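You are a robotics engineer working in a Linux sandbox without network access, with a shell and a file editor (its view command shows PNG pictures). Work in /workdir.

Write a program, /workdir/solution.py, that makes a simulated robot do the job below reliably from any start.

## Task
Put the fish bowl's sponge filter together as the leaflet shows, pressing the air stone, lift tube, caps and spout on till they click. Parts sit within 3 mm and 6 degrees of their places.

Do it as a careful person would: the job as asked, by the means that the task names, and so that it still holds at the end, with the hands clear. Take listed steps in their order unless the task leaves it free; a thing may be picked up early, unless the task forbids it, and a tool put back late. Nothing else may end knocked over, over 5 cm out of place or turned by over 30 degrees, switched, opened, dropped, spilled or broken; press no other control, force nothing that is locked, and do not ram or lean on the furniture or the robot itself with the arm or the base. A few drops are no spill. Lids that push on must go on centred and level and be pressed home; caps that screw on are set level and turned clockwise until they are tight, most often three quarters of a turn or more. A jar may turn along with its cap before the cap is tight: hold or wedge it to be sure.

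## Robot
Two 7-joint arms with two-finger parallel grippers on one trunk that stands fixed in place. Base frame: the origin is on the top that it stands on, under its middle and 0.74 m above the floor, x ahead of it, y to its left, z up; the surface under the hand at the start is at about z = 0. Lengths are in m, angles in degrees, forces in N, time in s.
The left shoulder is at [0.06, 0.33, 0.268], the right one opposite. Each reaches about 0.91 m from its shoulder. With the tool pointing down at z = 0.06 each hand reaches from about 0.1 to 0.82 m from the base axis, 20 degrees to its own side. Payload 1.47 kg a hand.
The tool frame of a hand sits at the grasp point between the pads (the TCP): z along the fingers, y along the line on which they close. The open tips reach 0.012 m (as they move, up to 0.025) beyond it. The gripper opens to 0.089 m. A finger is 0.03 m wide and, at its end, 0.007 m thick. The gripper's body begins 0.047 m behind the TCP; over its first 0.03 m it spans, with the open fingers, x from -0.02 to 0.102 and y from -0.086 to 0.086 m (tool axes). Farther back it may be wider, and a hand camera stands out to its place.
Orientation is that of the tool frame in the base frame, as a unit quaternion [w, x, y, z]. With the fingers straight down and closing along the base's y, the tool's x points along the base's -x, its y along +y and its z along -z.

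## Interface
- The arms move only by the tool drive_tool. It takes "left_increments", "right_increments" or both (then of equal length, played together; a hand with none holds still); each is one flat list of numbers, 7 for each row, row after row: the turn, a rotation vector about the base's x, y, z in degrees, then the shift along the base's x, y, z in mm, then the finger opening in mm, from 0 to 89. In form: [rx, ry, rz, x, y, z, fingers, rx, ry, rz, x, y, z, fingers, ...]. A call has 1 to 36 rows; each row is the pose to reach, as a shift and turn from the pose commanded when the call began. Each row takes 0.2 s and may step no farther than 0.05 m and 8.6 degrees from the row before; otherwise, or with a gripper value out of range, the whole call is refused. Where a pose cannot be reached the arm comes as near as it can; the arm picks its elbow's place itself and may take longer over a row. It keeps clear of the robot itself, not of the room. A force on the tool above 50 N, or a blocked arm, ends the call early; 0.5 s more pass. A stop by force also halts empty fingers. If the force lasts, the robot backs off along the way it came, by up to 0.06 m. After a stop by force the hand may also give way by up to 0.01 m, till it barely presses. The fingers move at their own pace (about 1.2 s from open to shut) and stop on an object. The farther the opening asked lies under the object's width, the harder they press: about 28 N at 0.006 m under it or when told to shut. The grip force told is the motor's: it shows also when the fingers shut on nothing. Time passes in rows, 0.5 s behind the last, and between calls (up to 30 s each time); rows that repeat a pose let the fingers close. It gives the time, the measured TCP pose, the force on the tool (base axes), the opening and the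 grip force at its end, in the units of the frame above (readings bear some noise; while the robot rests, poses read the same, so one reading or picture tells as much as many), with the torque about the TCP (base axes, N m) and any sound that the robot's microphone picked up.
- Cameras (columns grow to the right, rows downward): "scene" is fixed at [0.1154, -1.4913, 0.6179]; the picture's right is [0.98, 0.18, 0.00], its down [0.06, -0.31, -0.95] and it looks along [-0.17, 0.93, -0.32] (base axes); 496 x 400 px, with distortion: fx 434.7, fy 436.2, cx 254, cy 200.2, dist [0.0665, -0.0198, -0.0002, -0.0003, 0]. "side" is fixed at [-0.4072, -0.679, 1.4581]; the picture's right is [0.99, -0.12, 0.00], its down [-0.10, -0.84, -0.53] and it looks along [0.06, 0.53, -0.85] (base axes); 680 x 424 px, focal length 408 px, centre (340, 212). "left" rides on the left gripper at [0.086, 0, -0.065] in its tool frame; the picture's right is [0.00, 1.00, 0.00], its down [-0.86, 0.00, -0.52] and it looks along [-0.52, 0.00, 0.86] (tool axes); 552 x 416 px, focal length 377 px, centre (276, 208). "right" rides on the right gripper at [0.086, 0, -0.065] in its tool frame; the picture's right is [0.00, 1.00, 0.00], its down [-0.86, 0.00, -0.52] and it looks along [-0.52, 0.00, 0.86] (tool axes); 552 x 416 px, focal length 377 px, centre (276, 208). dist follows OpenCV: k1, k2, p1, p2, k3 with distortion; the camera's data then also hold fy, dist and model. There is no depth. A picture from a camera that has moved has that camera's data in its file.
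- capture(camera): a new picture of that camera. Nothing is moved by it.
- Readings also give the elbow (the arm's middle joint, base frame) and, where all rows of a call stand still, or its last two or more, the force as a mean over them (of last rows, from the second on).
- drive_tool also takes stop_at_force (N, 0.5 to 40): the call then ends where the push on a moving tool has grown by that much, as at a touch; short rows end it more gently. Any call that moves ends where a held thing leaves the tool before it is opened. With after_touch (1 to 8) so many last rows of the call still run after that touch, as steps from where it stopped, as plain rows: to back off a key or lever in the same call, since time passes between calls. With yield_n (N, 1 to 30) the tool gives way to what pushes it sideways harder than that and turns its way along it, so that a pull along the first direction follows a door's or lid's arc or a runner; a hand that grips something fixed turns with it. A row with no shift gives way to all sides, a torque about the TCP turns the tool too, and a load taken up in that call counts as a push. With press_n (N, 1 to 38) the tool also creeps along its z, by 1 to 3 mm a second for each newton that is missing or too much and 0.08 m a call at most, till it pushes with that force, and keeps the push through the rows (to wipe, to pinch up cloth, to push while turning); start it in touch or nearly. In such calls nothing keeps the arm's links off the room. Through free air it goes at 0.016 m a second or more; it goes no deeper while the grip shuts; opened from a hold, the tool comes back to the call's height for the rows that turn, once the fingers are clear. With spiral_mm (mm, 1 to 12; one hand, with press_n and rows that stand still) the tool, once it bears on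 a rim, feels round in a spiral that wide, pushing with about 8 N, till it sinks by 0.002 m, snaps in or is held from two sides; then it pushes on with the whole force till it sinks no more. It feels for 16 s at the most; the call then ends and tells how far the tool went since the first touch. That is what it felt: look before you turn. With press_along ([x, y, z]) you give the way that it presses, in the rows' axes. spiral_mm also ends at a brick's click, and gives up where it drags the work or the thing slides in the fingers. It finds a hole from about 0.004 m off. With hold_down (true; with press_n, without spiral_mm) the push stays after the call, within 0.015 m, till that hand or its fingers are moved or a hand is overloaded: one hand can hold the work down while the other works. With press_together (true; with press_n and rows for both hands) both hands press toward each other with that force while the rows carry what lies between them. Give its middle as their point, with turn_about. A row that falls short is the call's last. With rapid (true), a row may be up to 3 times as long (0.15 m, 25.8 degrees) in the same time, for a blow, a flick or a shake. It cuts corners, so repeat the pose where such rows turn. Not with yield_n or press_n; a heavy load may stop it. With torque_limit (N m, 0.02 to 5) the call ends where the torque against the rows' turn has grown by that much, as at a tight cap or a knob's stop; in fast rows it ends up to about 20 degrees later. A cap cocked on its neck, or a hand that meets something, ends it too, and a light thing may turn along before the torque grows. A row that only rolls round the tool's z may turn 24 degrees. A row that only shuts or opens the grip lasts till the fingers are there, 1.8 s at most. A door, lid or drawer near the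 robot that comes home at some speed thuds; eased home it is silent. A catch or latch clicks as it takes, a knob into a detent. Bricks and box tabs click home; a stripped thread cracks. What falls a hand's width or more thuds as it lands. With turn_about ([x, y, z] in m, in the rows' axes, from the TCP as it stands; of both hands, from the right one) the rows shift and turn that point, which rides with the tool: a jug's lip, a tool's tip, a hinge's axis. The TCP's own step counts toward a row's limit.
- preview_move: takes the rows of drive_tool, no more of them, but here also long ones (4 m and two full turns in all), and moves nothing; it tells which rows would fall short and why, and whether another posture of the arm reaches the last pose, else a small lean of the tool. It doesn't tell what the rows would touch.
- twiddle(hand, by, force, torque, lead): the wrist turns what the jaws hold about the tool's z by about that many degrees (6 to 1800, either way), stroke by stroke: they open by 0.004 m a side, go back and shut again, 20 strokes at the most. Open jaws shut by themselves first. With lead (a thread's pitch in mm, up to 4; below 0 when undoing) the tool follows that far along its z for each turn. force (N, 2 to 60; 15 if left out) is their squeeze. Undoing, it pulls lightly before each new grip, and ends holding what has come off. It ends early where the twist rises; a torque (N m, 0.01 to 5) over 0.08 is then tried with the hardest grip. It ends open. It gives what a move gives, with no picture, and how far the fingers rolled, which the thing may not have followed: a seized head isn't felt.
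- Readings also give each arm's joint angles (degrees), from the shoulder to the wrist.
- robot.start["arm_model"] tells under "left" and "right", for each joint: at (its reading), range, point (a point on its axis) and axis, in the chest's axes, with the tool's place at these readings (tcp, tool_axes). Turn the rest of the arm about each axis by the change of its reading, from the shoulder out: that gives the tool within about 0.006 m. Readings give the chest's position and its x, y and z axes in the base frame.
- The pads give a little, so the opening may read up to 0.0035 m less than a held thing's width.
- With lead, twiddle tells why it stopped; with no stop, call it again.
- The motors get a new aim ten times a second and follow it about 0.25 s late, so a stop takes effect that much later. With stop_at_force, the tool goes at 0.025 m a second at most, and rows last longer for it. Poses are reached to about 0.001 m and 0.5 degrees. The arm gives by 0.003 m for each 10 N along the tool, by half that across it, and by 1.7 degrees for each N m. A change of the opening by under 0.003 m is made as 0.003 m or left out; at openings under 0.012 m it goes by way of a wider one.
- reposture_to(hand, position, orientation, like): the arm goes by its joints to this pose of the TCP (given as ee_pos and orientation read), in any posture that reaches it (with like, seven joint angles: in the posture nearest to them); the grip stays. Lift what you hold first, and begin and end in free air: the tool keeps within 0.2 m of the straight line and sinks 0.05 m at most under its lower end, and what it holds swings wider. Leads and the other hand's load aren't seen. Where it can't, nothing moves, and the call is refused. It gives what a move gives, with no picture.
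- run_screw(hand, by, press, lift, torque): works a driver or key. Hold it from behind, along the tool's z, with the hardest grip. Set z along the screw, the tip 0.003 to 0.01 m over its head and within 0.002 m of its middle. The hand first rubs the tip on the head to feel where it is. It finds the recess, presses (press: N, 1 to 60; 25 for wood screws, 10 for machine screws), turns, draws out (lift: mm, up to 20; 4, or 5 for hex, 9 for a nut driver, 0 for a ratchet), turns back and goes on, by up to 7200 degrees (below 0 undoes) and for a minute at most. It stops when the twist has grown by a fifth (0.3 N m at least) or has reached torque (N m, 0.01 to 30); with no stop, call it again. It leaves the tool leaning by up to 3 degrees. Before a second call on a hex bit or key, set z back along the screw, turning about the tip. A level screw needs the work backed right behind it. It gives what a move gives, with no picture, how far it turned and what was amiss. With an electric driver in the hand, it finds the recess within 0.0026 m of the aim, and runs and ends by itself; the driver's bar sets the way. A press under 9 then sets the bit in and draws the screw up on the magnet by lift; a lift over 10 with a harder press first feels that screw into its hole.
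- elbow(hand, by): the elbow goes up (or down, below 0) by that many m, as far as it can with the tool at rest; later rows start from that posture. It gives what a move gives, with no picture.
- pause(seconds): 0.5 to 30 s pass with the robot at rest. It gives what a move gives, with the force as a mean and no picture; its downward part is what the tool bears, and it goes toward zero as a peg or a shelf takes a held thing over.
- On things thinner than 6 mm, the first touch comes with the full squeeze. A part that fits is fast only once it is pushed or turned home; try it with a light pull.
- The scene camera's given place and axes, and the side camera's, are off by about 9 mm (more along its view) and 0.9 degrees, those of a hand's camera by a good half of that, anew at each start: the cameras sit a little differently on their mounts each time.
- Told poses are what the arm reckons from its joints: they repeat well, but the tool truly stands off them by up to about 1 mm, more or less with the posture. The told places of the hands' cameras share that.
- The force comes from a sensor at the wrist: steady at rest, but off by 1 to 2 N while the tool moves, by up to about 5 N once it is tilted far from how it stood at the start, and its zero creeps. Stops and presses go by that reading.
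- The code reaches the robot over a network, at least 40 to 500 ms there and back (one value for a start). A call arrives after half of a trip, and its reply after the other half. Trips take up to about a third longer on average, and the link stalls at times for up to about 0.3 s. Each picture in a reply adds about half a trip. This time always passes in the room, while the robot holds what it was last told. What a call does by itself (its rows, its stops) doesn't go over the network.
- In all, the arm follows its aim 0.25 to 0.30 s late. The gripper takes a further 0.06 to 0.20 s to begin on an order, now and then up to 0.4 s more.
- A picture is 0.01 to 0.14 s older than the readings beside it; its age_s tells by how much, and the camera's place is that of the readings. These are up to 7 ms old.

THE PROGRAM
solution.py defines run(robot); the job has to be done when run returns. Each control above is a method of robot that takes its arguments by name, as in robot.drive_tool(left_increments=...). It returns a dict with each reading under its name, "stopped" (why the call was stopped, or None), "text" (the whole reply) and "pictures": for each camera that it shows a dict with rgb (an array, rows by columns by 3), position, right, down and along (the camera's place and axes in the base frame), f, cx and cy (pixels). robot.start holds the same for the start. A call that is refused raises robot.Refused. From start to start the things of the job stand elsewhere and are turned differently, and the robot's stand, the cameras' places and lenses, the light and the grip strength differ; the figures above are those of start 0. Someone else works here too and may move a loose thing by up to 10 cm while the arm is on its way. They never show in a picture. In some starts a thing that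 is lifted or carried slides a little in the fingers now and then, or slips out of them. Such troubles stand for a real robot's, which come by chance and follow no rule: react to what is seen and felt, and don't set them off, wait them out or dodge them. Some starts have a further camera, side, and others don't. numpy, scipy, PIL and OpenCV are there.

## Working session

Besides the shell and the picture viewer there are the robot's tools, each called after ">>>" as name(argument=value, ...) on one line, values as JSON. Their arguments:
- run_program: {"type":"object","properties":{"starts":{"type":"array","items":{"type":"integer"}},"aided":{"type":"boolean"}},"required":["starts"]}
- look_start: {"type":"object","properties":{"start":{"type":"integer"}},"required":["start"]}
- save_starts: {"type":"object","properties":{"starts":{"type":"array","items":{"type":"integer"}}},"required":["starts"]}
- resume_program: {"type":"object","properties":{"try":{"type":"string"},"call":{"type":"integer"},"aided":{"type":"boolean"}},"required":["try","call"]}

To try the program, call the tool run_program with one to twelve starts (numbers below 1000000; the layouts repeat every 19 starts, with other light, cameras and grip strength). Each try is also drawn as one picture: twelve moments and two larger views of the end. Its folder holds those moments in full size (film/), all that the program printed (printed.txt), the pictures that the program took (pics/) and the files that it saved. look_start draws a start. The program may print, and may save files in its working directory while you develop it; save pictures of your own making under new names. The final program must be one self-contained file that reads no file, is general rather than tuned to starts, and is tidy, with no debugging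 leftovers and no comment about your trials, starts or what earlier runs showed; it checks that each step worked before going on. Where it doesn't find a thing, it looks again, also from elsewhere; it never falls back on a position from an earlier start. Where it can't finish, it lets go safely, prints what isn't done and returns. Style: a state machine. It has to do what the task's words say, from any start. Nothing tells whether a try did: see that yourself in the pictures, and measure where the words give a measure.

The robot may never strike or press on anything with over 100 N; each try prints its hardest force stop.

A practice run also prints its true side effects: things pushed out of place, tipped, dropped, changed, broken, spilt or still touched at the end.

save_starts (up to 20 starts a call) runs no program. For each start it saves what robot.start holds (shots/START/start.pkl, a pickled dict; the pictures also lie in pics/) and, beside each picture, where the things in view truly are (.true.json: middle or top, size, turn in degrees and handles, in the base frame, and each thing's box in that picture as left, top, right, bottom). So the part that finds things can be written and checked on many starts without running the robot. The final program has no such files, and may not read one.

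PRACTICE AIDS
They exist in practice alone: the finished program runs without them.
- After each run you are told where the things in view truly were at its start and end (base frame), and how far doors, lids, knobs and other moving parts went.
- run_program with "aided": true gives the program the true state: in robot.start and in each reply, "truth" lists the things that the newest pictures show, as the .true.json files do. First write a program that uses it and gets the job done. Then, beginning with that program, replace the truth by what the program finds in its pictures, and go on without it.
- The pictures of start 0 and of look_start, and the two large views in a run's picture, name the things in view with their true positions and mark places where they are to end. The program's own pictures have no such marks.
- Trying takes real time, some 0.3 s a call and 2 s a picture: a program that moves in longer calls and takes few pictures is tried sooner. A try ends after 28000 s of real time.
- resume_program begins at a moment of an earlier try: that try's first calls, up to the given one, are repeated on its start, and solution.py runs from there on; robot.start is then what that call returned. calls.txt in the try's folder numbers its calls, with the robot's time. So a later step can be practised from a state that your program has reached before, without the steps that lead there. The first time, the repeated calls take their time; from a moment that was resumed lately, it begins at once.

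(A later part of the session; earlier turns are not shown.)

```bash
cd /workdir && cat src/p3_bench.py src/p4_plan.py
```

```text
# ---------------------------------------------------------------- the workplace

COARSE_RADII = (8, 5, 3, 2)
NEAR_RADII = (14, 9, 5, 3, 2, 2)
FINE_RADII = (5, 3, 2, 2)
WIDE_RADII = (45, 45, 32, 22, 14, 14, 9, 5, 3, 2, 2)


class Bench:
    """What is known of the workplace and of the things on it."""

    def __init__(self, hands):
        self.posts = [Thing(MAST, Pose())] + [Thing(ARM_BASE, Pose(level(hand.chain.shoulder))) for hand in hands]
        self.board = Thing(BOARD, Pose([0.31, 0, 0]))
        self.floor, self.leaflets, self.neighbours, self.holders = [], [], [], []
        self.ground = None
        self.foot = None
        self.loose, self.fitted = [], []
        self.sorted_out = False
        self.let_downs = []

    def things(self, but=None):
        """All that can hide a part from a camera."""
        return [thing for thing in self.surroundings + self.assembly if thing is not None and thing is not but]

    def relief(self, but=None):
        return Relief(self.things(but) + self.neighbours, self.ground.heights)

    def airspace(self):
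        """The relief for ways through the air, with room for what is not known or may have been moved."""
        unknown = 0.22 if self.ground is None else 0.05 if self.sorted_out else 0.115
        return Relief(self.things() + self.neighbours, np.full(Relief.SHAPE, unknown, np.float32))

    @property
    def assembly(self):
        return [self.foot] + self.fitted

    @property
    def surroundings(self):
        return self.posts + self.leaflets + self.holders + self.loose

    def find_furniture(self, views):
        """Finds the board, the leaflet behind it and the neighbouring kit's mat beside it."""
        hand = views[0].hand
        hand.tint = views[len(views) // 2].board_tint(self.board)
        bare = plan_view(views, "board", BOARD_TOP)
        contrast = box_sum(bare, 0.22, 0.52) - 0.9 * box_sum(bare, 0.25, 0.55)
        board = Thing(BOARD, Pose(peaks(contrast, 0.1, -1, 1)[0]))
        if fit([board], views, [], spread_of([0.02, 0.02, 0], [0, 0, 5]), NEAR_RADII) < 0.25:
            raise Trouble("the work board is not to be seen")
        self.board = board
        mat = Thing(MAT, board.pose @ Pose([0, self.mat_edge(views), 0]))
        leaflet = Thing(LEAFLET, self.leaflet_edge(views))
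        self.floor = [board, mat]
        self.ground = Relief(self.floor)
        self.neighbours = [Thing(OTHER_KIT, mat.pose)]
        self.leaflets = [leaflet, Thing(OTHER_LEAFLET, mat.pose @ Pose([0.125, 0.02, 0]))]

    def mat_edge(self, views):
        """How far left of the board's middle the mat begins."""
        sides = np.arange(0.26, 0.45, 0.001)
        grid = np.array([[[x, y, BOARD_TOP] for x in np.linspace(-0.09, 0.09, 40)] for y in sides])
        share = plan_view(views, "mat", BOARD_TOP)[Relief.cells(self.board.pose @ grid)].mean(1)
        return sides[np.argmax(share > 0.4)] if share.max() > 0.4 else sides[-1]

    def leaflet_edge(self, views):
        """The pose of the leaflet's lower edge: the longest step from dark to bright behind the board."""
        light = plan_view(views, None, 0.0)
        step = np.clip(np.roll(light, -2, 0) - np.roll(light, 2, 0), 0, 0.5) * (np.roll(light, 2, 0) > 0)
        line = np.linspace(-0.21, 0.21, 70)[:, None] * Y
        poses = [self.board.pose @ Pose([x, y, 0], turn(yaw * Z)) for x in np.arange(0.114, 0.2, 0.002)
                 for y in np.arange(-0.12, 0.12, 0.006) for yaw in np.arange(-6, 6.1, 0.75)]
        edges = np.array([pose @ line for pose in poses])
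        sharp = np.clip(np.roll(light, -1, 0) - np.roll(light, 1, 0), 0, 0.8)
        return poses[int((step + 0.2 * sharp)[Relief.cells(edges)].sum(1).argmax())]

    def in_area(self, place):
        return 0.04 < place[0] < 0.65 and -0.46 < place[1] < self.floor[1].pose.p[1] + 0.13

    def candidates(self, kind, views, standing=False):
        """Things of a kind that the views show and that are not known yet, the likeliest first."""
        others = self.things()
        hiding = [thing for thing in others if thing.kind.colour != "board"]
        if standing:
            chart = np.mean([plan_view(views, kind.colour, z, hiding) for z in (0.04, 0.06, 0.08, 0.1)], axis=0)
            places = peaks(box_sum(chart, 0.012, 0.012), 0.025, 0.45, 5)
        else:
            chart = plan_view(views, kind.colour, BOARD_TOP + min(kind.radius, kind.length / 2), hiding)
            chart = box_sum(chart, 1.3 * kind.radius, 1.3 * kind.radius)
            places = blob_middles(chart, 0.3 * kind.radius * kind.length) + peaks(chart, 1.8 * kind.radius, 0.55, 8)
        found, tried = [], []
        for place in filter(self.in_area, places):
            if all(norm(place - other) > 0.5 * kind.radius for other in tried) and len(tried) < 12:
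                tried.append(place)
                thing, worth = locate(kind, place, views, others, self.ground, COARSE_RADII, tries=2)
                doubts = sum(other.kind is kind and norm(other.middle - thing.middle) < 0.015
                             for other in self.let_downs)
                found.append((thing, worth - 0.1 * doubts))
        return sorted(found, key=lambda result: -result[1])

    def is_vacant(self, thing):
        return all(norm(level(thing.middle - other.middle)) > 0.8 * max(thing.kind.radius, other.kind.radius)
                   for other in self.loose + self.fitted)

    def find_foot(self, views):
        known, self.foot = self.foot, None
        found = self.candidates(FOOT, views)
        if not found or found[0][1] < 0.45:
            self.foot = known
            raise Trouble("the filter's foot is not to be seen")
        self.foot = found[0][0]

    def find_loose(self, views, wanted):
        """Adds the loose parts that the views show, up to the numbers that are wanted of each kind."""
        for kinds, standing in ((TUBES, True), ((COARSE,), False), ((FINE,), False),
                                (TUBES, False), ((SPOUT,), False), ((CAP,), False), ((STONE,), False)):
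            found = [result for kind in kinds if self.count(kind) < wanted.count(kind)
                     for result in self.candidates(kind, views, standing)]
            for thing, worth in sorted(found, key=lambda result: -result[1]):
                if worth > 0.36 and self.count(thing.kind) < wanted.count(thing.kind) and self.is_vacant(thing):
                    self.loose.append(thing)

    def face_inlet(self, views):
        """Turns the foot's frame so that its x points along the air inlet."""
        darkness = []
        for side in (1, -1):
            point = self.foot.pose @ [side * 0.04, 0, 0.012]
            facing = [view for view in views if side * (view.camera.p - point) @ self.foot.pose.R[:, 0] > -0.03]
            darkness.append(np.mean([pick(view.share("dark"), view.project(point)[None, None]).item()
                                     for view in facing] or [0.5]))
        if darkness[1] > darkness[0] + 0.3:
            self.foot.pose = self.foot.pose.turned(180 * Z, self.foot.pose.p)

    def refit_assembly(self, views, hiding=(), shifts=(Pose(),), spread=(0.004, 3)):
        """Follows the foot, with all that is on it, from guesses at its move. Tells whether it is found."""
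        spread, results = spread_of([spread[0], spread[0], 0.001], [0, 0, spread[1]]), []
        for shift in shifts:
            moved = [Thing(thing.kind, shift @ thing.pose) for thing in self.assembly]
            results.append((fit(moved, views, self.surroundings + list(hiding), spread, NEAR_RADII), moved))
        support, moved = max(results, key=lambda result: result[0], default=(0, []))
        if support < 0.45:
            return False
        for thing, new in zip(self.assembly, moved):
            thing.pose = new.pose
        return True

    def find_assembly(self, views):
        """Finds the foot with all that is on it, also after it has been moved."""
        if self.refit_assembly(views):
            return
        centre = level(self.foot.pose.p)
        places = peaks(box_sum(plan_view(views, "dark", 0.025), 0.06, 0.08), 0.03, 0.3, 12)
        shifts = [Pose(place - centre).turned(yaw * Z, place) for place in places
                  if norm(place - centre) < 0.15 for yaw in range(-60, 61, 20)]
        if not self.refit_assembly(views, shifts=shifts, spread=(0.02, 15)):
            raise Trouble("the filter is not to be seen")

    def settle(self, thing):
        """Takes out the little tilt and height that a fit leaves on a thing which rests on the ground."""
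        axis = thing.pose.axis
        for rest in (Z, -Z) + (unit(level(axis)),) * (thing.kind is not STRAINER):
            if angle(axis, rest) < 7:
                thing.pose = thing.pose.turned(swing(axis, rest), thing.middle)
        gap = self.ground.gap(thing.corners)
        if abs(gap) < 0.0035:
            thing.pose = thing.pose.shifted(-gap * Z)

    def free_spots(self, relief):
        """Places on the bare board with the most room round them."""
        def room(taken):
            return cv2.distanceTransform((~taken).astype(np.uint8), cv2.DIST_L2, 3) * Relief.CELL
        bare = (Relief([self.board]).heights > 0) & (relief.heights < BOARD_TOP + MM)
        chart = np.minimum(room(~bare), 0.04) + 0.2 * np.minimum(room(relief.heights > 0.05), 0.1)
        return peaks(chart * (room(~bare) > 0.022), 0.07, 0, 5)

    def count(self, kind):
        return sum(thing.kind is kind for thing in self.loose)

    def note_holders(self):
        """The lift tube stands on a peg and the strainers stand in a rack; both stay as obstacles."""
        standing = [thing for thing in self.loose if thing.kind in TUBES and thing.pose.axis[2] > 0.9]
        self.holders = [Thing(PEG, Pose(level(thing.middle) + BOARD_TOP * Z)) for thing in standing
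                        if thing.kind is LIFT]
        strainers = [level(thing.middle) for thing in standing if thing.kind is STRAINER]
        if len(strainers) == 2:
            self.holders.append(Thing(RACK, Pose(np.mean(strainers, axis=0) + BOARD_TOP * Z,
                                                 turn(heading(strainers[1] - strainers[0]) * Z))))


# ---------------------------------------------------------------- planning

@dataclass
class Grasp:
    """A way to take a part: the tool's pose, and the part as it then lies in the tool's frame."""
    tool: Pose
    held: Thing
    width: float
    opening: float
    cost: float


@dataclass
class Goal:
    """A pose to bring a part to, how far it may fall to get there, and the cost of what has to follow."""
    pose: Pose
    fall: float = 0.0
    onward: float = 0.0
    is_seat: bool = False


@dataclass
class Plan:
    hand: Hand = None
    grasp: Grasp = None
    goal: Goal = None
    fall: float = 0.0
    cost: float = 14.0


def lean(tool):
    return angle(tool.axis, -Z)


def way_out(tool):
    """The direction nearest to straight up in which the pads slide off a part."""
    return unit(Z - tool.R[:, 1] * tool.R[2, 1])


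def purchases(part):
    """Where the pads can bear on a part. Each is a frame for the part and, in that frame, the direction
    of closing, the width, the line of touch midway between the pads and the point on it to aim at."""
    kind, pose = part.kind, part.pose
    line = np.arange(0.0005, kind.length, MM)[:, None] * Z
    aim = (kind.length - kind.bite / 2) * Z
    if kind is SPOUT:
        off = (NOZZLE_LENGTH - kind.radius) / 2 * X
        on_nozzle = line[np.abs(line[:, 2] - NOZZLE_HEIGHT) < NOZZLE_RADIUS] + off
        for side in (-1, 1):
            yield pose, side * Y, 2 * kind.radius, line, aim
            yield pose, side * X, NOZZLE_LENGTH + kind.radius, on_nozzle, NOZZLE_HEIGHT * Z + off
        return
    across = unit(np.cross(Z, pose.axis)) if 1 < part.tilt < 179 else Y
    across = unit(across - pose.axis * (across @ pose.axis))
    pose = Pose(pose.p, np.c_[np.cross(across, pose.axis), across, pose.axis])
    for spin in range(0, 360, 15):
        yield pose @ Pose(axes=turn(spin * Z)), Y, 2 * kind.radius, line, aim
    if kind is STONE:
        for side in (-1, 1):
            yield pose, side * Z, kind.length, kind.middle + np.arange(-3, 3.1)[:, None] * MM * Y, kind.middle


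def lean_cost(degrees):
    return 0.012 * degrees + 0.3 * (degrees / 45) ** 2


def approaches(part, slope):
    """Each purchase with each direction that the fingers can come from, the most upright first."""
    found = []
    for pose, closing, width, line, aim in purchases(part):
        unusual = 1.5 * (closing[1] == 0)
        closing = pose.R @ closing
        if abs(closing[2]) > slope:
            continue
        straight = pose.R[:, 0] if abs(closing @ pose.axis) > 0.9 else -pose.axis
        for degrees in range(-180, 180, 5 if 60 < part.tilt < 120 else 10):
            along = turn(degrees * closing) @ straight
            if angle(along, -Z) < 57:
                axes = np.c_[np.cross(closing, along), closing, along]
                found.append((unusual + lean_cost(angle(along, -Z)), pose, axes, width, pose @ line, pose @ aim))
    return sorted(found, key=lambda entry: entry[0])


class Planner:
    """Weighs ways to grip a part and to bring it to its seat, or to where it can be gripped better."""

    def __init__(self, bench, hands, active, part=None, shunned=()):
        self.bench, self.hands, self.active, self.part, self.shunned = bench, hands, active, part, shunned
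        self.relief = bench.relief(but=part)
        self.efforts = {}

    def effort(self, hand, tool, rise=0.05):
        """How awkward it is for an arm to come down to a pose."""
        key = (hand.name, rise, *(tool.p / 0.004).round(), *tool.R.ravel().round(2))
        if key not in self.efforts:
            self.efforts[key] = max(self.posture(hand, tool.shifted(up * Z)) for up in {0, rise})
        return self.efforts[key]

    def posture(self, hand, tool):
        joints = hand.chain.solve(tool)
        if joints is None or hand.chain.forearm_gap(joints, self.relief) < 0:
            return np.inf
        outposts = (tool @ np.array([[0, 0, 0], [0.1, 0, -0.08], [0, 0, -0.2]]))[:, :2]
        nearness = [max(0, (0.15 if post.kind is MAST else 0.18)
                        - np.linalg.norm(outposts - post.pose.p[:2], axis=1).min()) for post in self.bench.posts]
        return hand.chain.strain(joints) + sum(nearness) / 0.015

    def shortfall(self, tool, opening):
        """How far the hand would have to rise from a pose to be clear of everything."""
        width = round(opening / MM)
        return max(0.0, 0.0007 - self.relief.gap(tool @ finger_skin(width), 0.002),
                   0.003 - self.relief.gap(tool @ bulk_skin(width), 0.004))

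    def crowding(self, tool, opening):
        """A cost for coming close to things."""
        width = round(opening / MM)
        fingers = self.relief.gaps(tool @ finger_skin(width), (0.004, 0.006, 0.012))
        bulk = self.relief.gaps(tool @ bulk_skin(width), (0.008, 0.014, 0.026))
        return float(np.less(fingers, 0) @ [1.0, 0.5, 0.25] + np.less(bulk, [0.0025, 0.005, 0.008]) @ [0.8, 0.3, 0.15])

    def grasp(self, kind, pose, axes, width, line, aim):
        """The best place for the pads on a line of touch, coming from one direction; None if there is none."""
        tip = tip_reach(width)
        spots = np.array([(x, 0, tip - depth) for x in np.arange(-12, 12.1, 2) * MM
                          for depth in np.linspace(0.002, kind.bite / 2, 10)])
        touch = (line - aim) @ axes + spots[:, None]
        aside, beyond = np.abs(touch[..., 0]), touch[..., 2] - tip
        length = ((aside < 0.014) & (beyond < -0.0013) & (aside + beyond < 0.0113)).sum(1) * MM
        wanted = min(kind.bite - 0.001, len(line) * MM)
        costs = 2 * (1 - np.minimum(length / wanted, 1)) + np.abs(spots[:, 0]) / 0.02
        best = None
        for play, tight in ((0.014, 0.0), (0.009, 0.4), (0.005, 1.2)):
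            tips = np.vstack([tip_skin(round(opening / MM)) for opening in (width, width + play)])
            gaps = self.relief.gaps(tips @ axes.T + (aim - spots @ axes.T)[:, None], (0.002, 0.004, 0.006))
            totals = np.where((gaps[0] > 0.0008) & (length > 0.0045),
                              costs + tight + 1.0 * (gaps[1] < 0) + 0.5 * (gaps[2] < 0), np.inf)
            k = totals.argmin()
            tool = Pose(aim - axes @ spots[k], axes)
            if np.isfinite(totals[k]) and self.shortfall(tool, width + play) == 0:
                cost = costs[k] + tight + self.crowding(tool, width + play)
                if best is None or cost < best.cost:
                    best = Grasp(tool, Thing(kind, tool.inverse() @ pose), width, width + play, cost)
                if gaps[2][k] > 0:
                    break
        return best

    def placing(self, hand, grasp, goals, limit):
        """The cheapest of the goals for a part in this grasp, as a plan."""
        best, options = Plan(cost=limit), []
        for goal in goals:
            tool = goal.pose @ grasp.held.pose.inverse()
            if lean(tool) < 47 and abs(tool.R[2, 1]) < 0.3:
                options.append((goal.onward + (1.8 if goal.is_seat else 1) * lean_cost(lean(tool)), goal, tool))
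        for cost, goal, tool in sorted(options, key=lambda option: option[0]):
            if cost >= best.cost:
                break
            opening = grasp.width + RELEASE
            fall = self.shortfall(tool, opening)
            if fall <= goal.fall:
                tool = tool.shifted(fall * Z)
                cost += fall / 0.012 + self.crowding(tool, opening)
                if cost < best.cost:
                    cost += self.effort(hand, tool)
                if cost < best.cost:
                    best = Plan(hand, grasp, goal, fall, cost)
        return best

    def cheapest(self, part, goals, limit=Plan.cost, slope=0.6):
        """The cheapest plan that takes a part to one of the goals."""
        best, least = Plan(cost=limit), min(goal.onward for goal in goals)
        ups = np.array([goal.pose.R[2] for goal in goals])
        for cost, pose, axes, *touch in approaches(part, slope):
            if cost + least > best.cost - 0.1:
                break
            if (ups @ (pose.R.T @ axes[:, 2])).min() > -np.cos(np.radians(47)):
                continue
            grasp = self.grasp(part.kind, pose, axes, *touch)
            if grasp is None:
                continue
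            cost += grasp.cost + 2 * sum(norm(turn_vector(axes @ tool.R.T)) < 20
                                         and norm(tool.p - grasp.tool.p) < 0.02 for tool in self.shunned)
            cost += 0.4 * (part.kind is SPOUT) * (1 - grasp.held.pose.R[0, 0])
            for hand in self.hands:
                spent = cost + 1.2 * (hand is not self.active)
                if spent + least < best.cost:
                    spent += self.effort(hand, grasp.tool)
                if spent + least < best.cost:
                    plan = self.placing(hand, grasp, goals, best.cost - spent)
                    if plan.hand:
                        plan.cost += spent
                        best = plan
        return best

    def seat_goals(self, seat):
        pose = seat.pose(self.bench.foot)
        return [Goal(pose @ Pose(axes=turn(spin * Z)), 0.018 * (seat.kind in SPONGES), is_seat=True)
                for spin in (range(0, 360, 15) if seat.kind is not SPOUT else [0])]

    def rest_goals(self, kind, seat=None):
        """Poses on the free board; given the seat, each with the cost of going on from there."""
        lying = [[turn(yaw * Z) @ turn(90 * Y) @ turn(roll * Z)
                  for roll in ((77.5, -77.5) if kind is SPOUT else (0, 180))] for yaw in range(0, 360, 30)]
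        standing = ([[turn(yaw * Z)] for yaw in range(0, 360, 45)] if kind is SPOUT else
                    [[turn(yaw * Z) for yaw in range(0, 360, 15)]] * kind.stands)
        goals = []
        for spot, group in itertools.product(self.bench.free_spots(self.relief), standing + lying):
            things = [resting(kind, axes, spot, self.bench.ground) for axes in group]
            if self.relief.gap(things[0].pose @ kind_skin(kind), 0.004) < -0.001:
                continue
            onward = 1.5 * (things[0].tilt > 45)
            if seat:
                onward += min(8.0, self.cheapest(things[0], self.seat_goals(seat), 8.0, 0.25).cost)
            goals += [Goal(thing.pose, 0.008, onward) for thing in things]
        return goals

    def plan(self, seat, lay_anew=False):
        """Straight to the seat if that goes well, else by way of a free spot."""
        direct = Plan() if lay_anew else self.cheapest(self.part, self.seat_goals(seat))
        if direct.cost > (3.5 if self.part.tilt < 45 else 5.5):
            goals = self.rest_goals(seat.kind, seat)
            staged = self.cheapest(self.part, goals, direct.cost - 1.5 if direct.hand else 25) if goals else Plan()
            if staged.hand:
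                return staged
        if direct.hand is None:
            raise Trouble(f"no grip on the {seat.kind.name} is found")
        return direct

    def viewpoints(self, hand, target, bearings, slants, distances):
        """Poses from which a hand's camera sees a place, each with its cost and bearing, the cheapest first."""
        airspace, found = self.bench.airspace(), []
        hiding = [thing for thing in self.bench.things(self.part) if norm(thing.middle - target) > 0.02]
        for bearing in bearings:
            for (k, distance), (j, slant) in itertools.product(enumerate(distances), enumerate(slants)):
                tool = hand.view_pose(target, distance, bearing, slant)
                eye = (tool @ hand.mount).p
                if airspace.gap(tool @ hand.skin(hand.OPEN), 0.012) > 0.002 and not is_hidden(target, eye, hiding):
                    found.append((0.5 * (k + j) + self.effort(hand, tool, 0), bearing, tool))
                    if found[-1][0] < 0.5 * (k + j + 1):
                        break
        return sorted((entry for entry in found if entry[0] < 5), key=lambda entry: entry[0])


RELEASE = 0.009


def is_hidden(target, eye, things):
    for thing in things:
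        back = thing.pose.inverse()
        for solid in thing.kind.solids:
            enter, leave = solid.crossing(back @ eye, back.R @ (target - eye))
            if 0 < enter < min(leave, 0.95):
                return True
    return False
```

```bash
cd /workdir && cat src/p5_job.py
```

```text
# ---------------------------------------------------------------- the job

class State(Enum):
    SURVEY = auto()
    CALIBRATE = auto()
    SORT_OUT = auto()
    CHOOSE = auto()
    SEARCH = auto()
    INSPECT = auto()
    PLAN = auto()
    PICK = auto()
    SET_DOWN = auto()
    ALIGN = auto()
    INSERT = auto()
    CHECK = auto()
    PUSH = auto()
    REVIEW = auto()
    RECOVER = auto()
    GIVE_UP = auto()
    DONE = auto()


class Job:
    """The state machine: each state is the method of its name, which returns the next state."""
    MOST_SETBACKS = 25
    MOST_STEPS = 400
    HARDEST_PUSH = 43.0

    def __init__(self, robot):
        self.rig = Rig(robot)
        self.hands = [Hand(self.rig, "right"), Hand(self.rig, "left")]
        self.hand = self.hands[1]
        self.bench = Bench(self.hands)
        self.seats = leaflet_steps()
        self.overview = []
        self.seat = self.part = self.course = self.target = None
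        self.shunned = []
        self.lay_anew = self.clicked = False
        self.setbacks = self.searches = self.tries = self.pushes = self.lays = 0

    def run(self):
        state = State.SURVEY
        for step in itertools.count():
            if state is State.DONE:
                return
            if self.setbacks > self.MOST_SETBACKS or step > self.MOST_STEPS:
                state = State.GIVE_UP
            try:
                state = getattr(self, state.name.lower())()
            except Trouble as trouble:
                print(f"{state.name.lower()}: {trouble}")
                self.setbacks += 1
                state = State.RECOVER

    # ---- helpers

    def planner(self):
        return Planner(self.bench, self.hands, self.hand, self.part, self.shunned)

    def use(self, hand):
        """Lets one arm work; the other waits at its side."""
        if hand is not self.hand:
            self.hand.travel(self.hand.parking, self.bench.airspace())
            self.hand = hand

    def go(self, tool):
        self.hand.travel(tool, self.bench.airspace())

    def glance(self, tool):
        if self.hand.load is None:
            self.hand.opening = Hand.OPEN
        self.go(tool)
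        return self.hand.look()

    def glance_from(self, target, bearing, slants, distances, leeway=50):
        """A picture of a place from about this bearing, in a list that is empty if there is no such view."""
        bearings = bearing + np.linspace(-leeway, leeway, 5)
        options = self.planner().viewpoints(self.hand, target, bearings, slants, distances)
        if not options:
            return []
        return [self.glance(min(options, key=lambda option: option[0] + abs(option[1] - bearing) / 40)[2])]

    def look_round(self, target, distances=(0.19, 0.23, 0.28), slants=(31, 18)):
        """Two pictures of a place from well apart, by the arm that has it easier."""
        planner, pairs = self.planner(), []
        for hand in sorted(self.hands, key=lambda hand: hand is not self.hand):
            options = planner.viewpoints(hand, target, range(0, 360, 30), slants, distances)
            facing = lean_and_yaw(hand.pose.R)[1] + 180
            pairs += [(a[0] + b[0] + max(0, 110 - abs(wrap(a[1] - b[1]))) / 25 + 2.5 * (hand is not self.hand)
                       + (abs(wrap(a[1] - facing)) + abs(wrap(a[1] - b[1]))) / 600, hand, a[2], b[2])
                      for a, b in itertools.permutations(options, 2)]
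            if pairs and min(pair[0] for pair in pairs) < 2.5:
                break
        if not pairs:
            raise Trouble("no camera gets a view of that place")
        _, hand, *tools = min(pairs, key=lambda pair: pair[0])
        self.use(hand)
        return [self.glance(tool) for tool in tools]

    def wanted(self):
        return [seat.kind for seat in self.seats if seat.part is None]

    def withdraw(self, distance):
        hand = self.hand
        if not hand.move(hand.pose.shifted(distance * way_out(hand.pose)), 0.008):
            raise Trouble("the hand was stopped as it rose")

    def let_go(self):
        """Opens the fingers and rises off the part, which is returned."""
        hand = self.hand
        part = Thing(hand.load.kind, hand.pose @ hand.load.pose)
        hand.fingers(self.course.grasp.width + RELEASE)
        hand.load = None
        return part

    # ---- finding things

    def survey(self):
        """Pictures of the whole workplace from high up."""
        self.use(self.hands[0])
        self.overview = []
        for camera_y, y in ((-0.2, -0.22), (0.0, 0.02), (0.17, 0.26)):
            target = np.array([0.32 + 0.015 * (self.setbacks % 3), y, 0])
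            sway = np.degrees(np.arctan2(y - camera_y, 0.46))
            self.overview.append(self.glance(self.hand.view_pose(target, 0.46, 0, 0).turned(sway * X, target)))
        if all(hand.calibrated for hand in self.hands):
            return State.SORT_OUT
        self.bench.find_furniture(self.overview)
        self.bench.find_foot(self.overview)
        return State.CALIBRATE

    def calibrate(self):
        """Finds how each camera really sits on its hand, from the foot and the fingers."""
        bench = self.bench
        for hand in [hand for hand in self.hands if not hand.calibrated]:
            self.use(hand)
            top = level(bench.foot.middle) + 0.033 * Z
            views = [view for bearing in (0, 70, 150)
                     for view in self.glance_from(top, -hand.side * bearing, [31], (0.21, 0.25))]
            views += self.glance_from(top, 90 * hand.side, [20], (0.3, 0.33))
            if len(views) < 3:
                raise Trouble("the foot can't be viewed from enough sides")
            if hand.tint is None:
                hand.tint = views[-1].board_tint(bench.board)
            foot = resting(FOOT, turn(heading(bench.foot.pose.R[:, 0]) * Z), bench.foot.middle, bench.ground)
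            if fit([foot], views, [], spread_of([0.02, 0.02, 0], [0, 0, 5]), WIDE_RADII, calibrate=True) < 0.55:
                hand.mount = hand.told_mount
                raise Trouble(f"the {hand.name} camera's pictures don't agree")
            bench.foot, hand.calibrated = foot, True
            bench.face_inlet(views)
        bench.find_furniture(self.overview)
        return State.SORT_OUT

    def sort_out(self):
        """Finds the filter and the parts that are still to be fitted in the overview."""
        bench = self.bench
        bench.loose, self.part = [], None
        if bench.sorted_out:
            bench.find_assembly(self.overview)
        bench.find_loose(self.overview, self.wanted())
        if not bench.sorted_out:
            bench.note_holders()
        bench.sorted_out = True
        return State.CHOOSE

    def choose(self):
        """The leaflet's next step, and a part for it."""
        seat = next((seat for seat in self.seats if seat.part is None), None)
        if seat is None:
            return State.REVIEW
        if seat is not self.seat:
            self.seat, self.shunned, self.lays, self.searches = seat, [], 0, 0
        parts = [thing for thing in self.bench.loose if thing.kind is seat.kind]
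        if not parts:
            return State.SEARCH
        place = seat.pose(self.bench.foot).p
        self.part = min(parts, key=lambda part: norm(part.middle - place) + 0.3 * sum(
            norm(tool.p - part.middle) < 0.05 for tool in self.shunned))
        return State.INSPECT

    def search(self):
        """Looks for a missing part from other sides and from closer by."""
        self.searches += 1
        self.part = None
        if self.searches > 3:
            return State.GIVE_UP
        bench = self.bench
        for x, y in ((0, 0), (0, -0.2), (0, 0.22), (-0.12, 0), (0.1, -0.3), (-0.1, -0.3), (0.1, 0.25)):
            place = level(bench.foot.middle) + [x, y, 0] + 0.03 * toward(120 * self.searches)
            try:
                views = self.look_round(place, (0.32, 0.36), (25, 12))
            except Trouble:
                continue
            bench.find_loose(views, self.wanted())
            if bench.count(self.seat.kind):
                return State.CHOOSE
        return State.SURVEY

    def inspect(self):
        """Measures how the part lies and finds the end that has the socket."""
        bench, part, kind = self.bench, self.part, self.part.kind
        views = self.look_round(part.middle + 0.03 * Z * (kind in TUBES and part.tilt < 45))
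        others = bench.things(but=part)
        found, worth = locate(kind, part.middle, views, others, bench.ground, NEAR_RADII, [part])
        if worth < 0.45:
            bench.let_downs.append(part)
            raise Trouble(f"the {kind.name} is not where it was seen")
        part.pose, self.lay_anew = found.pose, False
        if kind.socket:
            if 60 < part.tilt < 120:
                for side in (-1, 1):
                    views += self.glance_from(part.middle, heading(side * part.pose.axis), (55, 43, 31),
                                              (0.17, 0.2, 0.23), 30)
                fit([part], views[-2:], others, spread_of([0.003, 0.003, 0.001], [3, 3, 15]), NEAR_RADII)
            lower, upper = (0.2 if value is None else value
                            for value in (hollowness(part, views[-2:]), hollowness(part.flipped(), views[-2:])))
            self.lay_anew = kind is STONE and abs(lower - upper) < 0.15 and self.lays < 2
            if upper > lower + 0.15 * (kind is SPOUT):
                part.pose = part.flipped().pose
                fit([part], views[-2:], others, spread_of([0.004, 0.004, 0.001], [3, 3, 10]), NEAR_RADII)
        elif kind in SPONGES and part.tilt > 90:
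            part.pose = part.flipped().pose
        for floor in bench.floor[:1]:
            fit([floor], views, bench.things(), spread_of([0.002, 0.002, 0], [0, 0, 0.3]), NEAR_RADII)
        bench.ground = Relief(bench.floor)
        bench.settle(part)
        return State.PLAN

    def plan(self):
        self.course = self.planner().plan(self.seat, self.lay_anew)
        return State.PICK

    # ---- handling

    def pick(self):
        """Hovers over the part, looks again, feels its way down and grips."""
        bench, part, grasp, kind = self.bench, self.part, self.course.grasp, self.part.kind
        self.use(self.course.hand)
        hand, rise = self.hand, 0.03 + kind.bite
        part.pose = grasp.tool @ grasp.held.pose
        self.shunned.append(grasp.tool)
        hand.opening = grasp.opening
        self.go(grasp.tool.shifted(rise * way_out(grasp.tool)))
        view, others, before = hand.look(), bench.things(but=part), part.pose
        turns = 12 * (kind is SPOUT or part.tilt > 45)
        support = fit([part], [view], others, spread_of([0.004, 0.004, 0.0004], [0, 0, turns]), NEAR_RADII)
        if support < 0.3 or Patch(kind, part.middle, [view], others).overlap(part) < 0.45:
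            raise Trouble(f"the {kind.name} is no longer under the hand")
        tool = part.pose @ grasp.held.pose.inverse()
        if norm(tool.p - grasp.tool.p) > 0.006 or norm(turn_vector(part.pose.R @ before.R.T)) > 10:
            self.shunned.pop()
            return State.INSPECT
        out = way_out(tool)
        hand.settle(tool.shifted(rise * out))
        room = bench.ground.gap(tool @ finger_skin(round(grasp.opening / MM)))
        sounding = room < 0.003
        touched = not hand.feel(tool.shifted(-0.004 * sounding * out), 0.012 if sounding else 0.004)
        miss = (hand.pose.p - tool.p) @ out
        if miss > 0.003:
            self.withdraw(rise - miss)
            raise Trouble(f"the fingers met something on their way round the {kind.name}")
        if touched and sounding:
            tool = tool.shifted((miss + min(room, 0.0008)) * out)
            part.pose = part.pose.shifted((miss + room) * out)
        hand.settle(tool)
        hand.fingers(grasp.width - kind.squeeze)
        give = kind.squeeze + 0.001 if kind is FINE else 0.004
        if not -give < hand.width - grasp.width < 0.003:
            width = hand.width
            hand.fingers(grasp.opening)
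            self.withdraw(rise)
            raise Trouble(f"the grip on the {kind.name} is {width / MM:.0f} mm wide")
        held = hand.pose.inverse() @ part.pose
        hand.load = Thing(kind, Pose(held.p * [1, 0, 1] + grasp.held.pose.p * Y, grasp.held.pose.R))
        bench.loose.remove(part)
        self.part, self.tries = None, 0
        self.shunned.pop()
        self.withdraw(rise)
        return State.ALIGN if self.course.goal.is_seat else State.SET_DOWN

    def measure_load(self, view):
        """Finds how the part sits between the fingers now."""
        hand, others = self.hand, self.bench.things()
        load, kind = hand.load, hand.load.kind
        held = Thing(kind, view.tool @ load.pose)
        spins = 6 * (kind is SPOUT) * np.abs(load.pose.axis)
        spread = spread_of([0.0015, 0.0003, 0.003], np.maximum([0.7, 5, 0.7], spins))
        support = fit([held], [view], others, spread, NEAR_RADII, frame=view.tool.R)
        if not hand.is_propped and Patch(kind, held.middle, [view], others).overlap(held) < 0.4:
            hand.load = None
            raise Trouble(f"the {kind.name} is no longer between the fingers")
        if support > 0.4:
            load.pose = view.tool.inverse() @ held.pose
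        return Thing(kind, view.tool @ load.pose)

    def set_down(self):
        """Lays or stands the part on a free spot."""
        hand, goal = self.hand, self.course.goal
        self.go((goal.pose @ hand.load.pose.inverse()).shifted(0.06 * Z))
        self.measure_load(hand.look())
        tool = goal.pose @ hand.load.pose.inverse()
        hand.settle(tool.shifted(0.06 * Z))
        unloaded = hand.force
        hand.feel(tool.shifted(-0.004 * Z), 0.012 + self.course.fall)
        hand.relax(unloaded)
        if hand.pose.p[2] > tool.p[2] + self.course.fall + 0.006:
            self.withdraw(0.04)
            raise Trouble("something is on the spot that looked free")
        hand.settle(hand.pose.shifted(0.0005 * Z))
        self.part = self.let_go()
        self.bench.loose.append(self.part)
        self.lays += 1
        self.withdraw(0.05)
        return State.INSPECT

    def align(self):
        """Holds the part over its seat and measures both in one picture."""
        bench, hand, seat = self.bench, self.hand, self.seat
        above = seat.entry - seat.height + 2 * seat.kind.radius + 0.006
        self.target = Pose(seat.pose(bench.foot).p, self.course.goal.pose.R)
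        self.go(self.target.shifted(above * Z) @ hand.load.pose.inverse())
        for _ in range(3):
            view = hand.look()
            held = self.measure_load(view)
            if not bench.refit_assembly([view], [held]):
                raise Trouble("the filter is not where it was")
            self.target = seat.pose(bench.foot)
            if seat.kind is not SPOUT:
                self.target = Pose(self.target.p, turn(swing(held.pose.axis, Z)) @ held.pose.R)
            if seat.goes_on is not FOOT:
                tube = next(s.part for s in self.seats if s.kind is seat.goes_on and s.side == seat.side)
                fit([tube], [view], bench.things(but=tube) + [held], spread_of(0.0003, [0.6, 0.6, 0]), FINE_RADII)
                top = tube.pose @ (tube.kind.length * Z)
                self.target = self.target.shifted(level(top - self.target.p))
            tool = self.target.shifted(above * Z) @ hand.load.pose.inverse()
            close = norm(tool.p - hand.pose.p) < 0.004 and norm(turn_vector(tool.R @ hand.pose.R.T)) < 4
            hand.settle(tool)
            if close:
                break
        return State.INSERT

    def insert(self):
        """Leads the part onto its seat by feel, and presses it till it clicks if it is one that does."""
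        hand, seat, kind = self.hand, self.seat, self.seat.kind
        home, depth = self.target @ hand.load.pose.inverse(), seat.entry - seat.height
        fall = self.planner().shortfall(home, self.course.grasp.width + RELEASE) * (kind in SPONGES)
        hand.feel(home.shifted((depth + 0.005) * Z), 0.002)
        hand.settle(home.shifted((depth + 0.005) * Z))
        unloaded, clicks = hand.force, self.rig.clicks()
        end = (fall if fall > 0 else -0.003) * Z

        def left():
            return hand.pose.p[2] - home.p[2] - fall

        for _ in range(3):
            if left() > depth - fall and hand.feel(hand.pose.shifted(-0.01 * Z), 0.01):
                continue
            if left() < depth - fall - 0.003:
                hand.relax(unloaded)
                hand.feel(hand.pose.shifted(home.p[2] * Z + end - hand.pose.p[2] * Z), 0.012)
            if left() < 0.0035 or self.rig.clicks() > clicks:
                break
            hand.spiral(12)
            hand.relax(unloaded)
        if kind.clicks and left() < 0.006 and self.rig.clicks() == clicks:
            hand.press(home.p[2] - 0.005, self.HARDEST_PUSH, unloaded)
        hand.relax(unloaded)
        self.clicked = self.rig.clicks() > clicks
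        if not self.clicked and left() > 0.0035:
            hand.move(hand.pose.shifted((depth + 0.01 - left()) * Z), 0.004)
            raise Trouble(f"the {kind.name} does not go on")
        self.let_go()
        self.pushes = 0
        self.withdraw(0.03 + kind.bite)
        return State.CHECK

    def seated(self, seat, views, others):
        """The part as the views show it at its seat, with how far it stands too high; None if it isn't there."""
        home = seat.pose(self.bench.foot)
        spread = spread_of([0.0005, 0.0005, 0.003], [2, 2, 8 * (seat.kind is SPOUT)])
        best = (0.0, None)
        for high in np.arange(0, seat.entry - seat.height + 0.002, 0.006):
            part = Thing(seat.kind, home.shifted(high * Z))
            support = fit([part], views, others, spread, COARSE_RADII)
            worth = support * Patch(seat.kind, part.middle, views, others).overlap(part) - 0.1 * (high > 0)
            best = max(best, (worth, part), key=lambda result: result[0])
        return (best[1], best[1].pose.p[2] - home.p[2]) if best[0] > 0.2 else (None, 0.0)

    def check(self):
        """Looks whether the part sits in its place."""
        bench, seat = self.bench, self.seat
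        view = self.hand.look()
        bench.refit_assembly([view], [Thing(seat.kind, seat.pose(bench.foot))])
        part, high = self.seated(seat, [view], bench.things())
        if part is None or high > 0.002:
            views = self.look_round(seat.pose(bench.foot) @ seat.kind.middle, slants=(45, 31))
            bench.refit_assembly(views, [Thing(seat.kind, seat.pose(bench.foot))])
            part, high = self.seated(seat, views, bench.things())
        if part is None:
            raise Trouble(f"the {seat.kind.name} is not in its place")
        self.part = part
        if (high > 0.0025 or (seat.kind.clicks and not self.clicked)) and self.pushes < 2:
            return State.PUSH
        part.pose = seat.pose(bench.foot)
        seat.part, self.part = part, None
        bench.fitted.append(part)
        print(f"{seat.kind.name} fitted")
        return State.CHOOSE

    def push(self):
        """Pushes a part that stands on its seat home with the finger tips."""
        hand, part, kind = self.hand, self.part, self.seat.kind
        self.pushes += 1
        opening = 0.02 if kind in SPONGES else 0.0
        top = self.seat.pose(self.bench.foot) @ (kind.length * Z)
        high = part.pose.p[2] + kind.length - top[2]
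        self.bench.loose.append(part)
        planner = self.planner()
        tools = [Pose(top + (tip_reach(opening) - 0.001) * Z, tool_axes(yaw)) for yaw in range(0, 360, 15)]
        tool = min(tools, key=lambda tool: planner.shortfall(tool.shifted(0.002 * Z), opening) / 0.001
                   + planner.crowding(tool.shifted(0.002 * Z), opening) + planner.effort(hand, tool))
        hand.opening = opening
        self.go(tool.shifted((high + 0.02) * Z))
        self.bench.loose.remove(part)
        hand.settle(tool.shifted((high + 0.02) * Z))
        unloaded, clicks = hand.force, self.rig.clicks()
        hand.feel(tool.shifted(-0.002 * Z), high + 0.008)
        hand.press(tool.p[2] - (0.004 if kind.clicks else 0.001), self.HARDEST_PUSH if kind.clicks else 10, unloaded)
        hand.relax(unloaded)
        self.clicked |= self.rig.clicks() > clicks
        self.withdraw(0.045)
        hand.fingers(0.05)
        return State.CHECK

    # ---- ending

    def review(self):
        """Measures the finished filter, and takes the hand away."""
        bench = self.bench
        views = self.look_round(bench.foot.pose @ (0.08 * Z), (0.24, 0.28), (50, 40, 31))
        bench.refit_assembly(views)
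        for seat in self.seats:
            if seat.kind in SPONGES + (CAP, SPOUT):
                part, high = self.seated(seat, views, bench.things(but=seat.part))
                if part is None or high > 0.003:
                    print(f"the {seat.kind.name} does not look right")
        self.go(self.hand.parking)
        print("the filter is put together")
        return State.DONE

    def recover(self):
        """After a setback: tries again with the part in the hand, puts it down, or looks at everything anew."""
        hand = self.hand
        if hand.load is not None:
            self.measure_load(hand.look())
            self.tries += 1
            if self.course.goal.is_seat and self.tries < 3:
                return State.ALIGN
            planner = self.planner()
            grasp = Grasp(hand.pose, hand.load, self.course.grasp.width, hand.opening, 0.0)
            course = planner.placing(hand, grasp, planner.rest_goals(hand.load.kind), 30)
            if course.hand is None:
                return State.GIVE_UP
            self.course = course
            return State.SET_DOWN
        self.part = None
        return State.SURVEY

    def give_up(self):
        """Puts down what the hand holds, clears the work and tells what is left to do."""
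        hand = self.hand
        try:
            if hand.load is not None:
                hand.feel(hand.pose.shifted(-hand.pose.p[2] * Z), 0.0)
                self.let_go()
                self.withdraw(0.06)
            self.go(hand.parking)
        except Trouble as trouble:
            print(trouble)
        print("not done:", ", ".join(kind.name for kind in self.wanted()) or "the last check")
        return State.DONE


def run(robot):
    Job(robot).run()
```

```bash
cd /workdir && cat dev/hooks.py; cat dev/off.py; ls runs/019_start1 runs/019_start1/ov | head -120; wc runs/019_start1/log.txt
```

```text
# ================= DEV HOOKS
import os, time, pickle, traceback
_LOG=None; _VIEWS=[]; _N=[0]; _JOB=[None]; _DEPTH=[0]; _TRUTH={}
def dbg(*a):
    print(*a,file=_LOG,flush=True)
def _r(v,k=1): return np.round(np.asarray(v,float),k).tolist()
_look=Hand.look
def look(self):
    v=_look(self); v.number=_N[0]; _N[0]+=1; _VIEWS.append(v); return v
Hand.look=look
_call=Rig.call; _CALLS=[0]
def call(self,control,**a):
    o=_call(self,control,**a); _CALLS[0]+=1; job=_JOB[0]
    if control=='capture' and o.get('truth'): _TRUTH['now']=o['truth']
    if control=='drive_tool':
        h=job.hand; opts={k:v for k,v in a.items() if 'increments' not in k}
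        extra=[l for l in o['text'].split('\n') if l and not l.startswith(('time','left_','right_','chest','left j','right j','truth'))]
        if job.state in ('insert','push') or extra or opts or (job.state=='pick' and len(a[h.name+'_increments'])==21):
            rows=a[h.name+'_increments']
            dbg('      #%d n%d d%s'%(_CALLS[0],len(rows)//7,_r(rows[-4:-1])),opts or '','p',_r(h.pose.p/MM),'F',_r(h.force),'w%.1f'%(h.width/MM),o.get('heard') or '',' '.join(extra).replace('the force on the tool changed by as much as was asked; the commanded pose now lies on the row\'s line, as far along as the','FORCE')[:150])
    if control=='preview_move' and 'fall short' in o['text']: dbg('      preview',o['text'][o['text'].find('('):][:140])
    if control=='reposture_to': dbg('      reposture')
    return o
Rig.call=call
_fit=fit
def fit(things,views,*a,**k):
    p0=things[0].pose; m0=things[0].middle; s=_fit(things,views,*a,**k); fr=k.get('frame',np.eye(3))
    if not _DEPTH[0]: dbg('    fit',things[0].kind.name,len(things),'v',[v.number for v in views],'sup %.2f'%s,'d',_r(fr.T@(things[0].middle-m0)/MM),'r',_r(fr.T@turn_vector(things[0].pose.R@p0.R.T)))
    return s
_locate=locate
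def locate(*a,**k):
    _DEPTH[0]+=1
    try: t,w=_locate(*a,**k)
    finally: _DEPTH[0]-=1
    if _JOB[0].state=='inspect': dbg('    locate',t.kind.name,_r(t.middle/MM),'tilt %.0f worth %.2f'%(t.tilt,w))
    return t,w
_hollow=hollowness
def hollowness(*a):
    h=_hollow(*a); dbg('    hollow',h and round(h,2)); return h
_overlap=Patch.overlap
def overlap(self,t):
    o=_overlap(self,t)
    if not _DEPTH[0]: dbg('      overlap %s %.2f'%(t.kind.name,o))
    return o
Patch.overlap=overlap
def _draw(job,state):
    for v in _VIEWS:
        im=np.clip(v.image*(v.hand.tint if v.hand.tint is not None else 1),0,255).astype(np.uint8)[...,::-1].copy(); b=job.bench
        things=[t for t in b.loose+b.assembly+b.floor[:1]+b.leaflets[:1] if t is not None]
        if job.part is not None and job.part not in things: things.append(job.part)
        if v.hand.load is not None and state in('align','set_down','recover'): things.append(Thing(v.hand.load.kind,v.tool@v.hand.load.pose))
        for t in things:
            if v.shows(v.project(t.corners)).any() or t.kind in(BOARD,LEAFLET):
                for p in v.project(v.outline(t,[o for o in things if o is not t and o.kind is not BOARD])[0]): cv2.circle(im,(int(p[0]*16),int(p[1]*16)),10,(0,0,255),-1,cv2.LINE_AA,4)
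        cv2.putText(im,'%d %s'%(v.number,state),(4,16),0,.6,(0,255,255),2); cv2.imwrite('ov/%03d.jpg'%v.number,im,[cv2.IMWRITE_JPEG_QUALITY,92])
    _VIEWS.clear()
def _wrap(name):
    f=getattr(Job,name)
    def g(self):
        self.state=name; t0=time.process_time(); dbg('%s  [t %.0f call %d pic %d %s]'%(name.upper(),self.rig.readings['time'],_CALLS[0],_N[0],self.hand.name),self.seat.kind.name if self.seat else '')
        try: return f(self)
        except Trouble as e: dbg('  TROUBLE',e); raise
        except Exception: dbg(traceback.format_exc()); raise
        finally:
            if name=='plan' and self.course:
                p=self.course; g=p.grasp; tl=p.goal.pose@g.held.pose.inverse()
                dbg('    plan %s %s cost %.1f g%.1f w%.0f+%.0f lean %.0f/%.0f yaw %.0f/%.0f fall %.0f held %s cpu %.1f'%(p.hand.name,'SEAT' if p.goal.is_seat else 'rest%s%d'%(_r(p.goal.pose.p[:2],2),angle(p.goal.pose.axis,Z)),p.cost,g.cost,g.width/MM,(g.opening-g.width)/MM,lean(g.tool),lean(tl),lean_and_yaw(g.tool.R)[1],lean_and_yaw(tl.R)[1],p.fall/MM,_r(g.held.middle/MM),time.process_time()-t0))
            if name=='sort_out': dbg('    loose',[(t.kind.name[:6],_r(t.middle[:2],2)) for t in self.bench.loose])
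            if name=='align' and self.target is not None: dbg('    target',_r(self.target.p/MM))
            if name in('align','check','inspect','set_down') and self.seat and 'now' in _TRUTH:
                key=self.seat.kind.name.split()[0]; dbg('    truth',[(_r(np.array(t['centre'])/MM,0),t['tilt'],t['yaw']) for t in _TRUTH['now'] if key in t['name'] and (key!='strainer' or 'tube' in t['name'])])
            _draw(self,name)
            pickle.dump(dict(state=name,calls=_CALLS[0],mounts=[(h.mount.p,h.mount.R,h.tint) for h in self.hands]),open('last.pkl','wb'))
    setattr(Job,name,g)
for _s in State:
    if _s is not State.DONE: _wrap(_s.name.lower())
def run(robot):
    global _LOG
    _LOG=open('log.txt','w'); os.makedirs('ov',exist_ok=True); _N[0]=_CALLS[0]=0
    job=Job(robot); _JOB[0]=job; job.state=''; job.MOST_SETBACKS=int(SETBACKS); job.run(); dbg('END t %.0f calls %d pics %d setbacks %d'%(job.rig.readings['time'],_CALLS[0],_N[0],job.setbacks))
import pickle,glob,time,numpy as np,cv2,types,sys
from PIL import Image
exec(''.join(open(f).read() for f in sorted(glob.glob('/workdir/src/p[0-9]_*.py'))))
def load(s):
    L=pickle.load(open(f'/workdir/data/{s}.pkl','rb')); H={}
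    for e in L:
        if e['hand'] not in H:
            m=Pose(*e['mount']); H[e['hand']]=types.SimpleNamespace(name=e['hand'],told_mount=m,mount=m,width=e['width'],tint=None,calibrated=False)
        e['v']=View(e['pic'],H[e['hand']])
    return L,H
STARTS=sorted(int(f.split('/')[-1][:-4]) for f in glob.glob('/workdir/data/*.pkl'))
PAL={'board':(230,210,160),'table':(120,80,40),'paper':(255,255,255),'mat':(0,90,90),'dark':(0,0,0),'blue':(0,0,255),'pale':(0,255,255),'green':(0,200,0),'clear':(170,255,0)}
def labelimg(v): return np.array([PAL[r[0]] for r in SHADES],np.uint8)[v.labels]
def crop(v,things,others=(),size=200,half=None,text=''):
    rgb=np.clip(v.image*(v.hand.tint if v.hand.tint is not None else 1),0,255).astype(np.uint8)
    uv=v.project(things[0].corners); c=(uv.max(0)+uv.min(0))/2; h=half or max(14,np.abs(uv-c).max()*1.3); k=size/(2*h)
    im=cv2.warpAffine(rgb,np.array([[k,0,size/2-k*c[0]],[0,k,size/2-k*c[1]]]),(size,size),flags=cv2.INTER_CUBIC)
    for t in things:
        P=v.outline(t,[o for o in others if o is not t])[0]
        for p in (v.project(P)-c)*k+size/2: cv2.circle(im,(int(p[0]*16),int(p[1]*16)),14,(255,0,0),-1,cv2.LINE_AA,4)
    cv2.putText(im,text,(2,12),0,.42,(255,255,0),1); return im
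def sheet(ims,cols,out='/workdir/pics/a.png'):
    ims=list(ims)
    while len(ims)%cols: ims.append(ims[0]*0)
    Image.fromarray(np.vstack([np.hstack(ims[i:i+cols]) for i in range(0,len(ims),cols)])).save(out)
KINDS={k.name:k for k in list(globals().values()) if isinstance(k,Kind)}
def cached(s):
    c=pickle.load(open('/workdir/data/benches.pk','rb'))[s]; L,H=load(s); up=lambda ts:[Thing(KINDS[n],Pose(p,R)) for n,p,R in ts]
    b=Bench([types.SimpleNamespace(chain=types.SimpleNamespace(shoulder=np.array([.06,y,.268]))) for y in(.33,-.33)])
    for k in('floor','leaflets','neighbours','holders','loose'): setattr(b,k,up(c[k]))
    b.foot=up(c['foot'])[0]; b.board=b.floor[0]; b.ground=Relief(b.floor)
    for n,h in H.items(): h.mount=Pose(*c['H'][n][:2]); h.tint=c['H'][n][2]; h.calibrated=True
    return L,H,b
runs/019_start1:
calls.txt
film
film.png
last.pkl
log.txt
ov
pics
printed.txt
solution.py

runs/019_start1/ov:
000.jpg
001.jpg
002.jpg
003.jpg
004.jpg
005.jpg
006.jpg
007.jpg
008.jpg
009.jpg
010.jpg
011.jpg
012.jpg
013.jpg
014.jpg
015.jpg
016.jpg
017.jpg
018.jpg
019.jpg
020.jpg
021.jpg
022.jpg
023.jpg
024.jpg
025.jpg
026.jpg
027.jpg
028.jpg
029.jpg
030.jpg
031.jpg
032.jpg
033.jpg
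034.jpg
035.jpg
036.jpg
037.jpg
038.jpg
039.jpg
040.jpg
041.jpg
042.jpg
043.jpg
044.jpg
045.jpg
046.jpg
047.jpg
048.jpg
049.jpg
050.jpg
051.jpg
052.jpg
053.jpg
054.jpg
055.jpg
056.jpg
057.jpg
058.jpg
059.jpg
060.jpg
  304  3899 22124 runs/019_start1/log.txt
```

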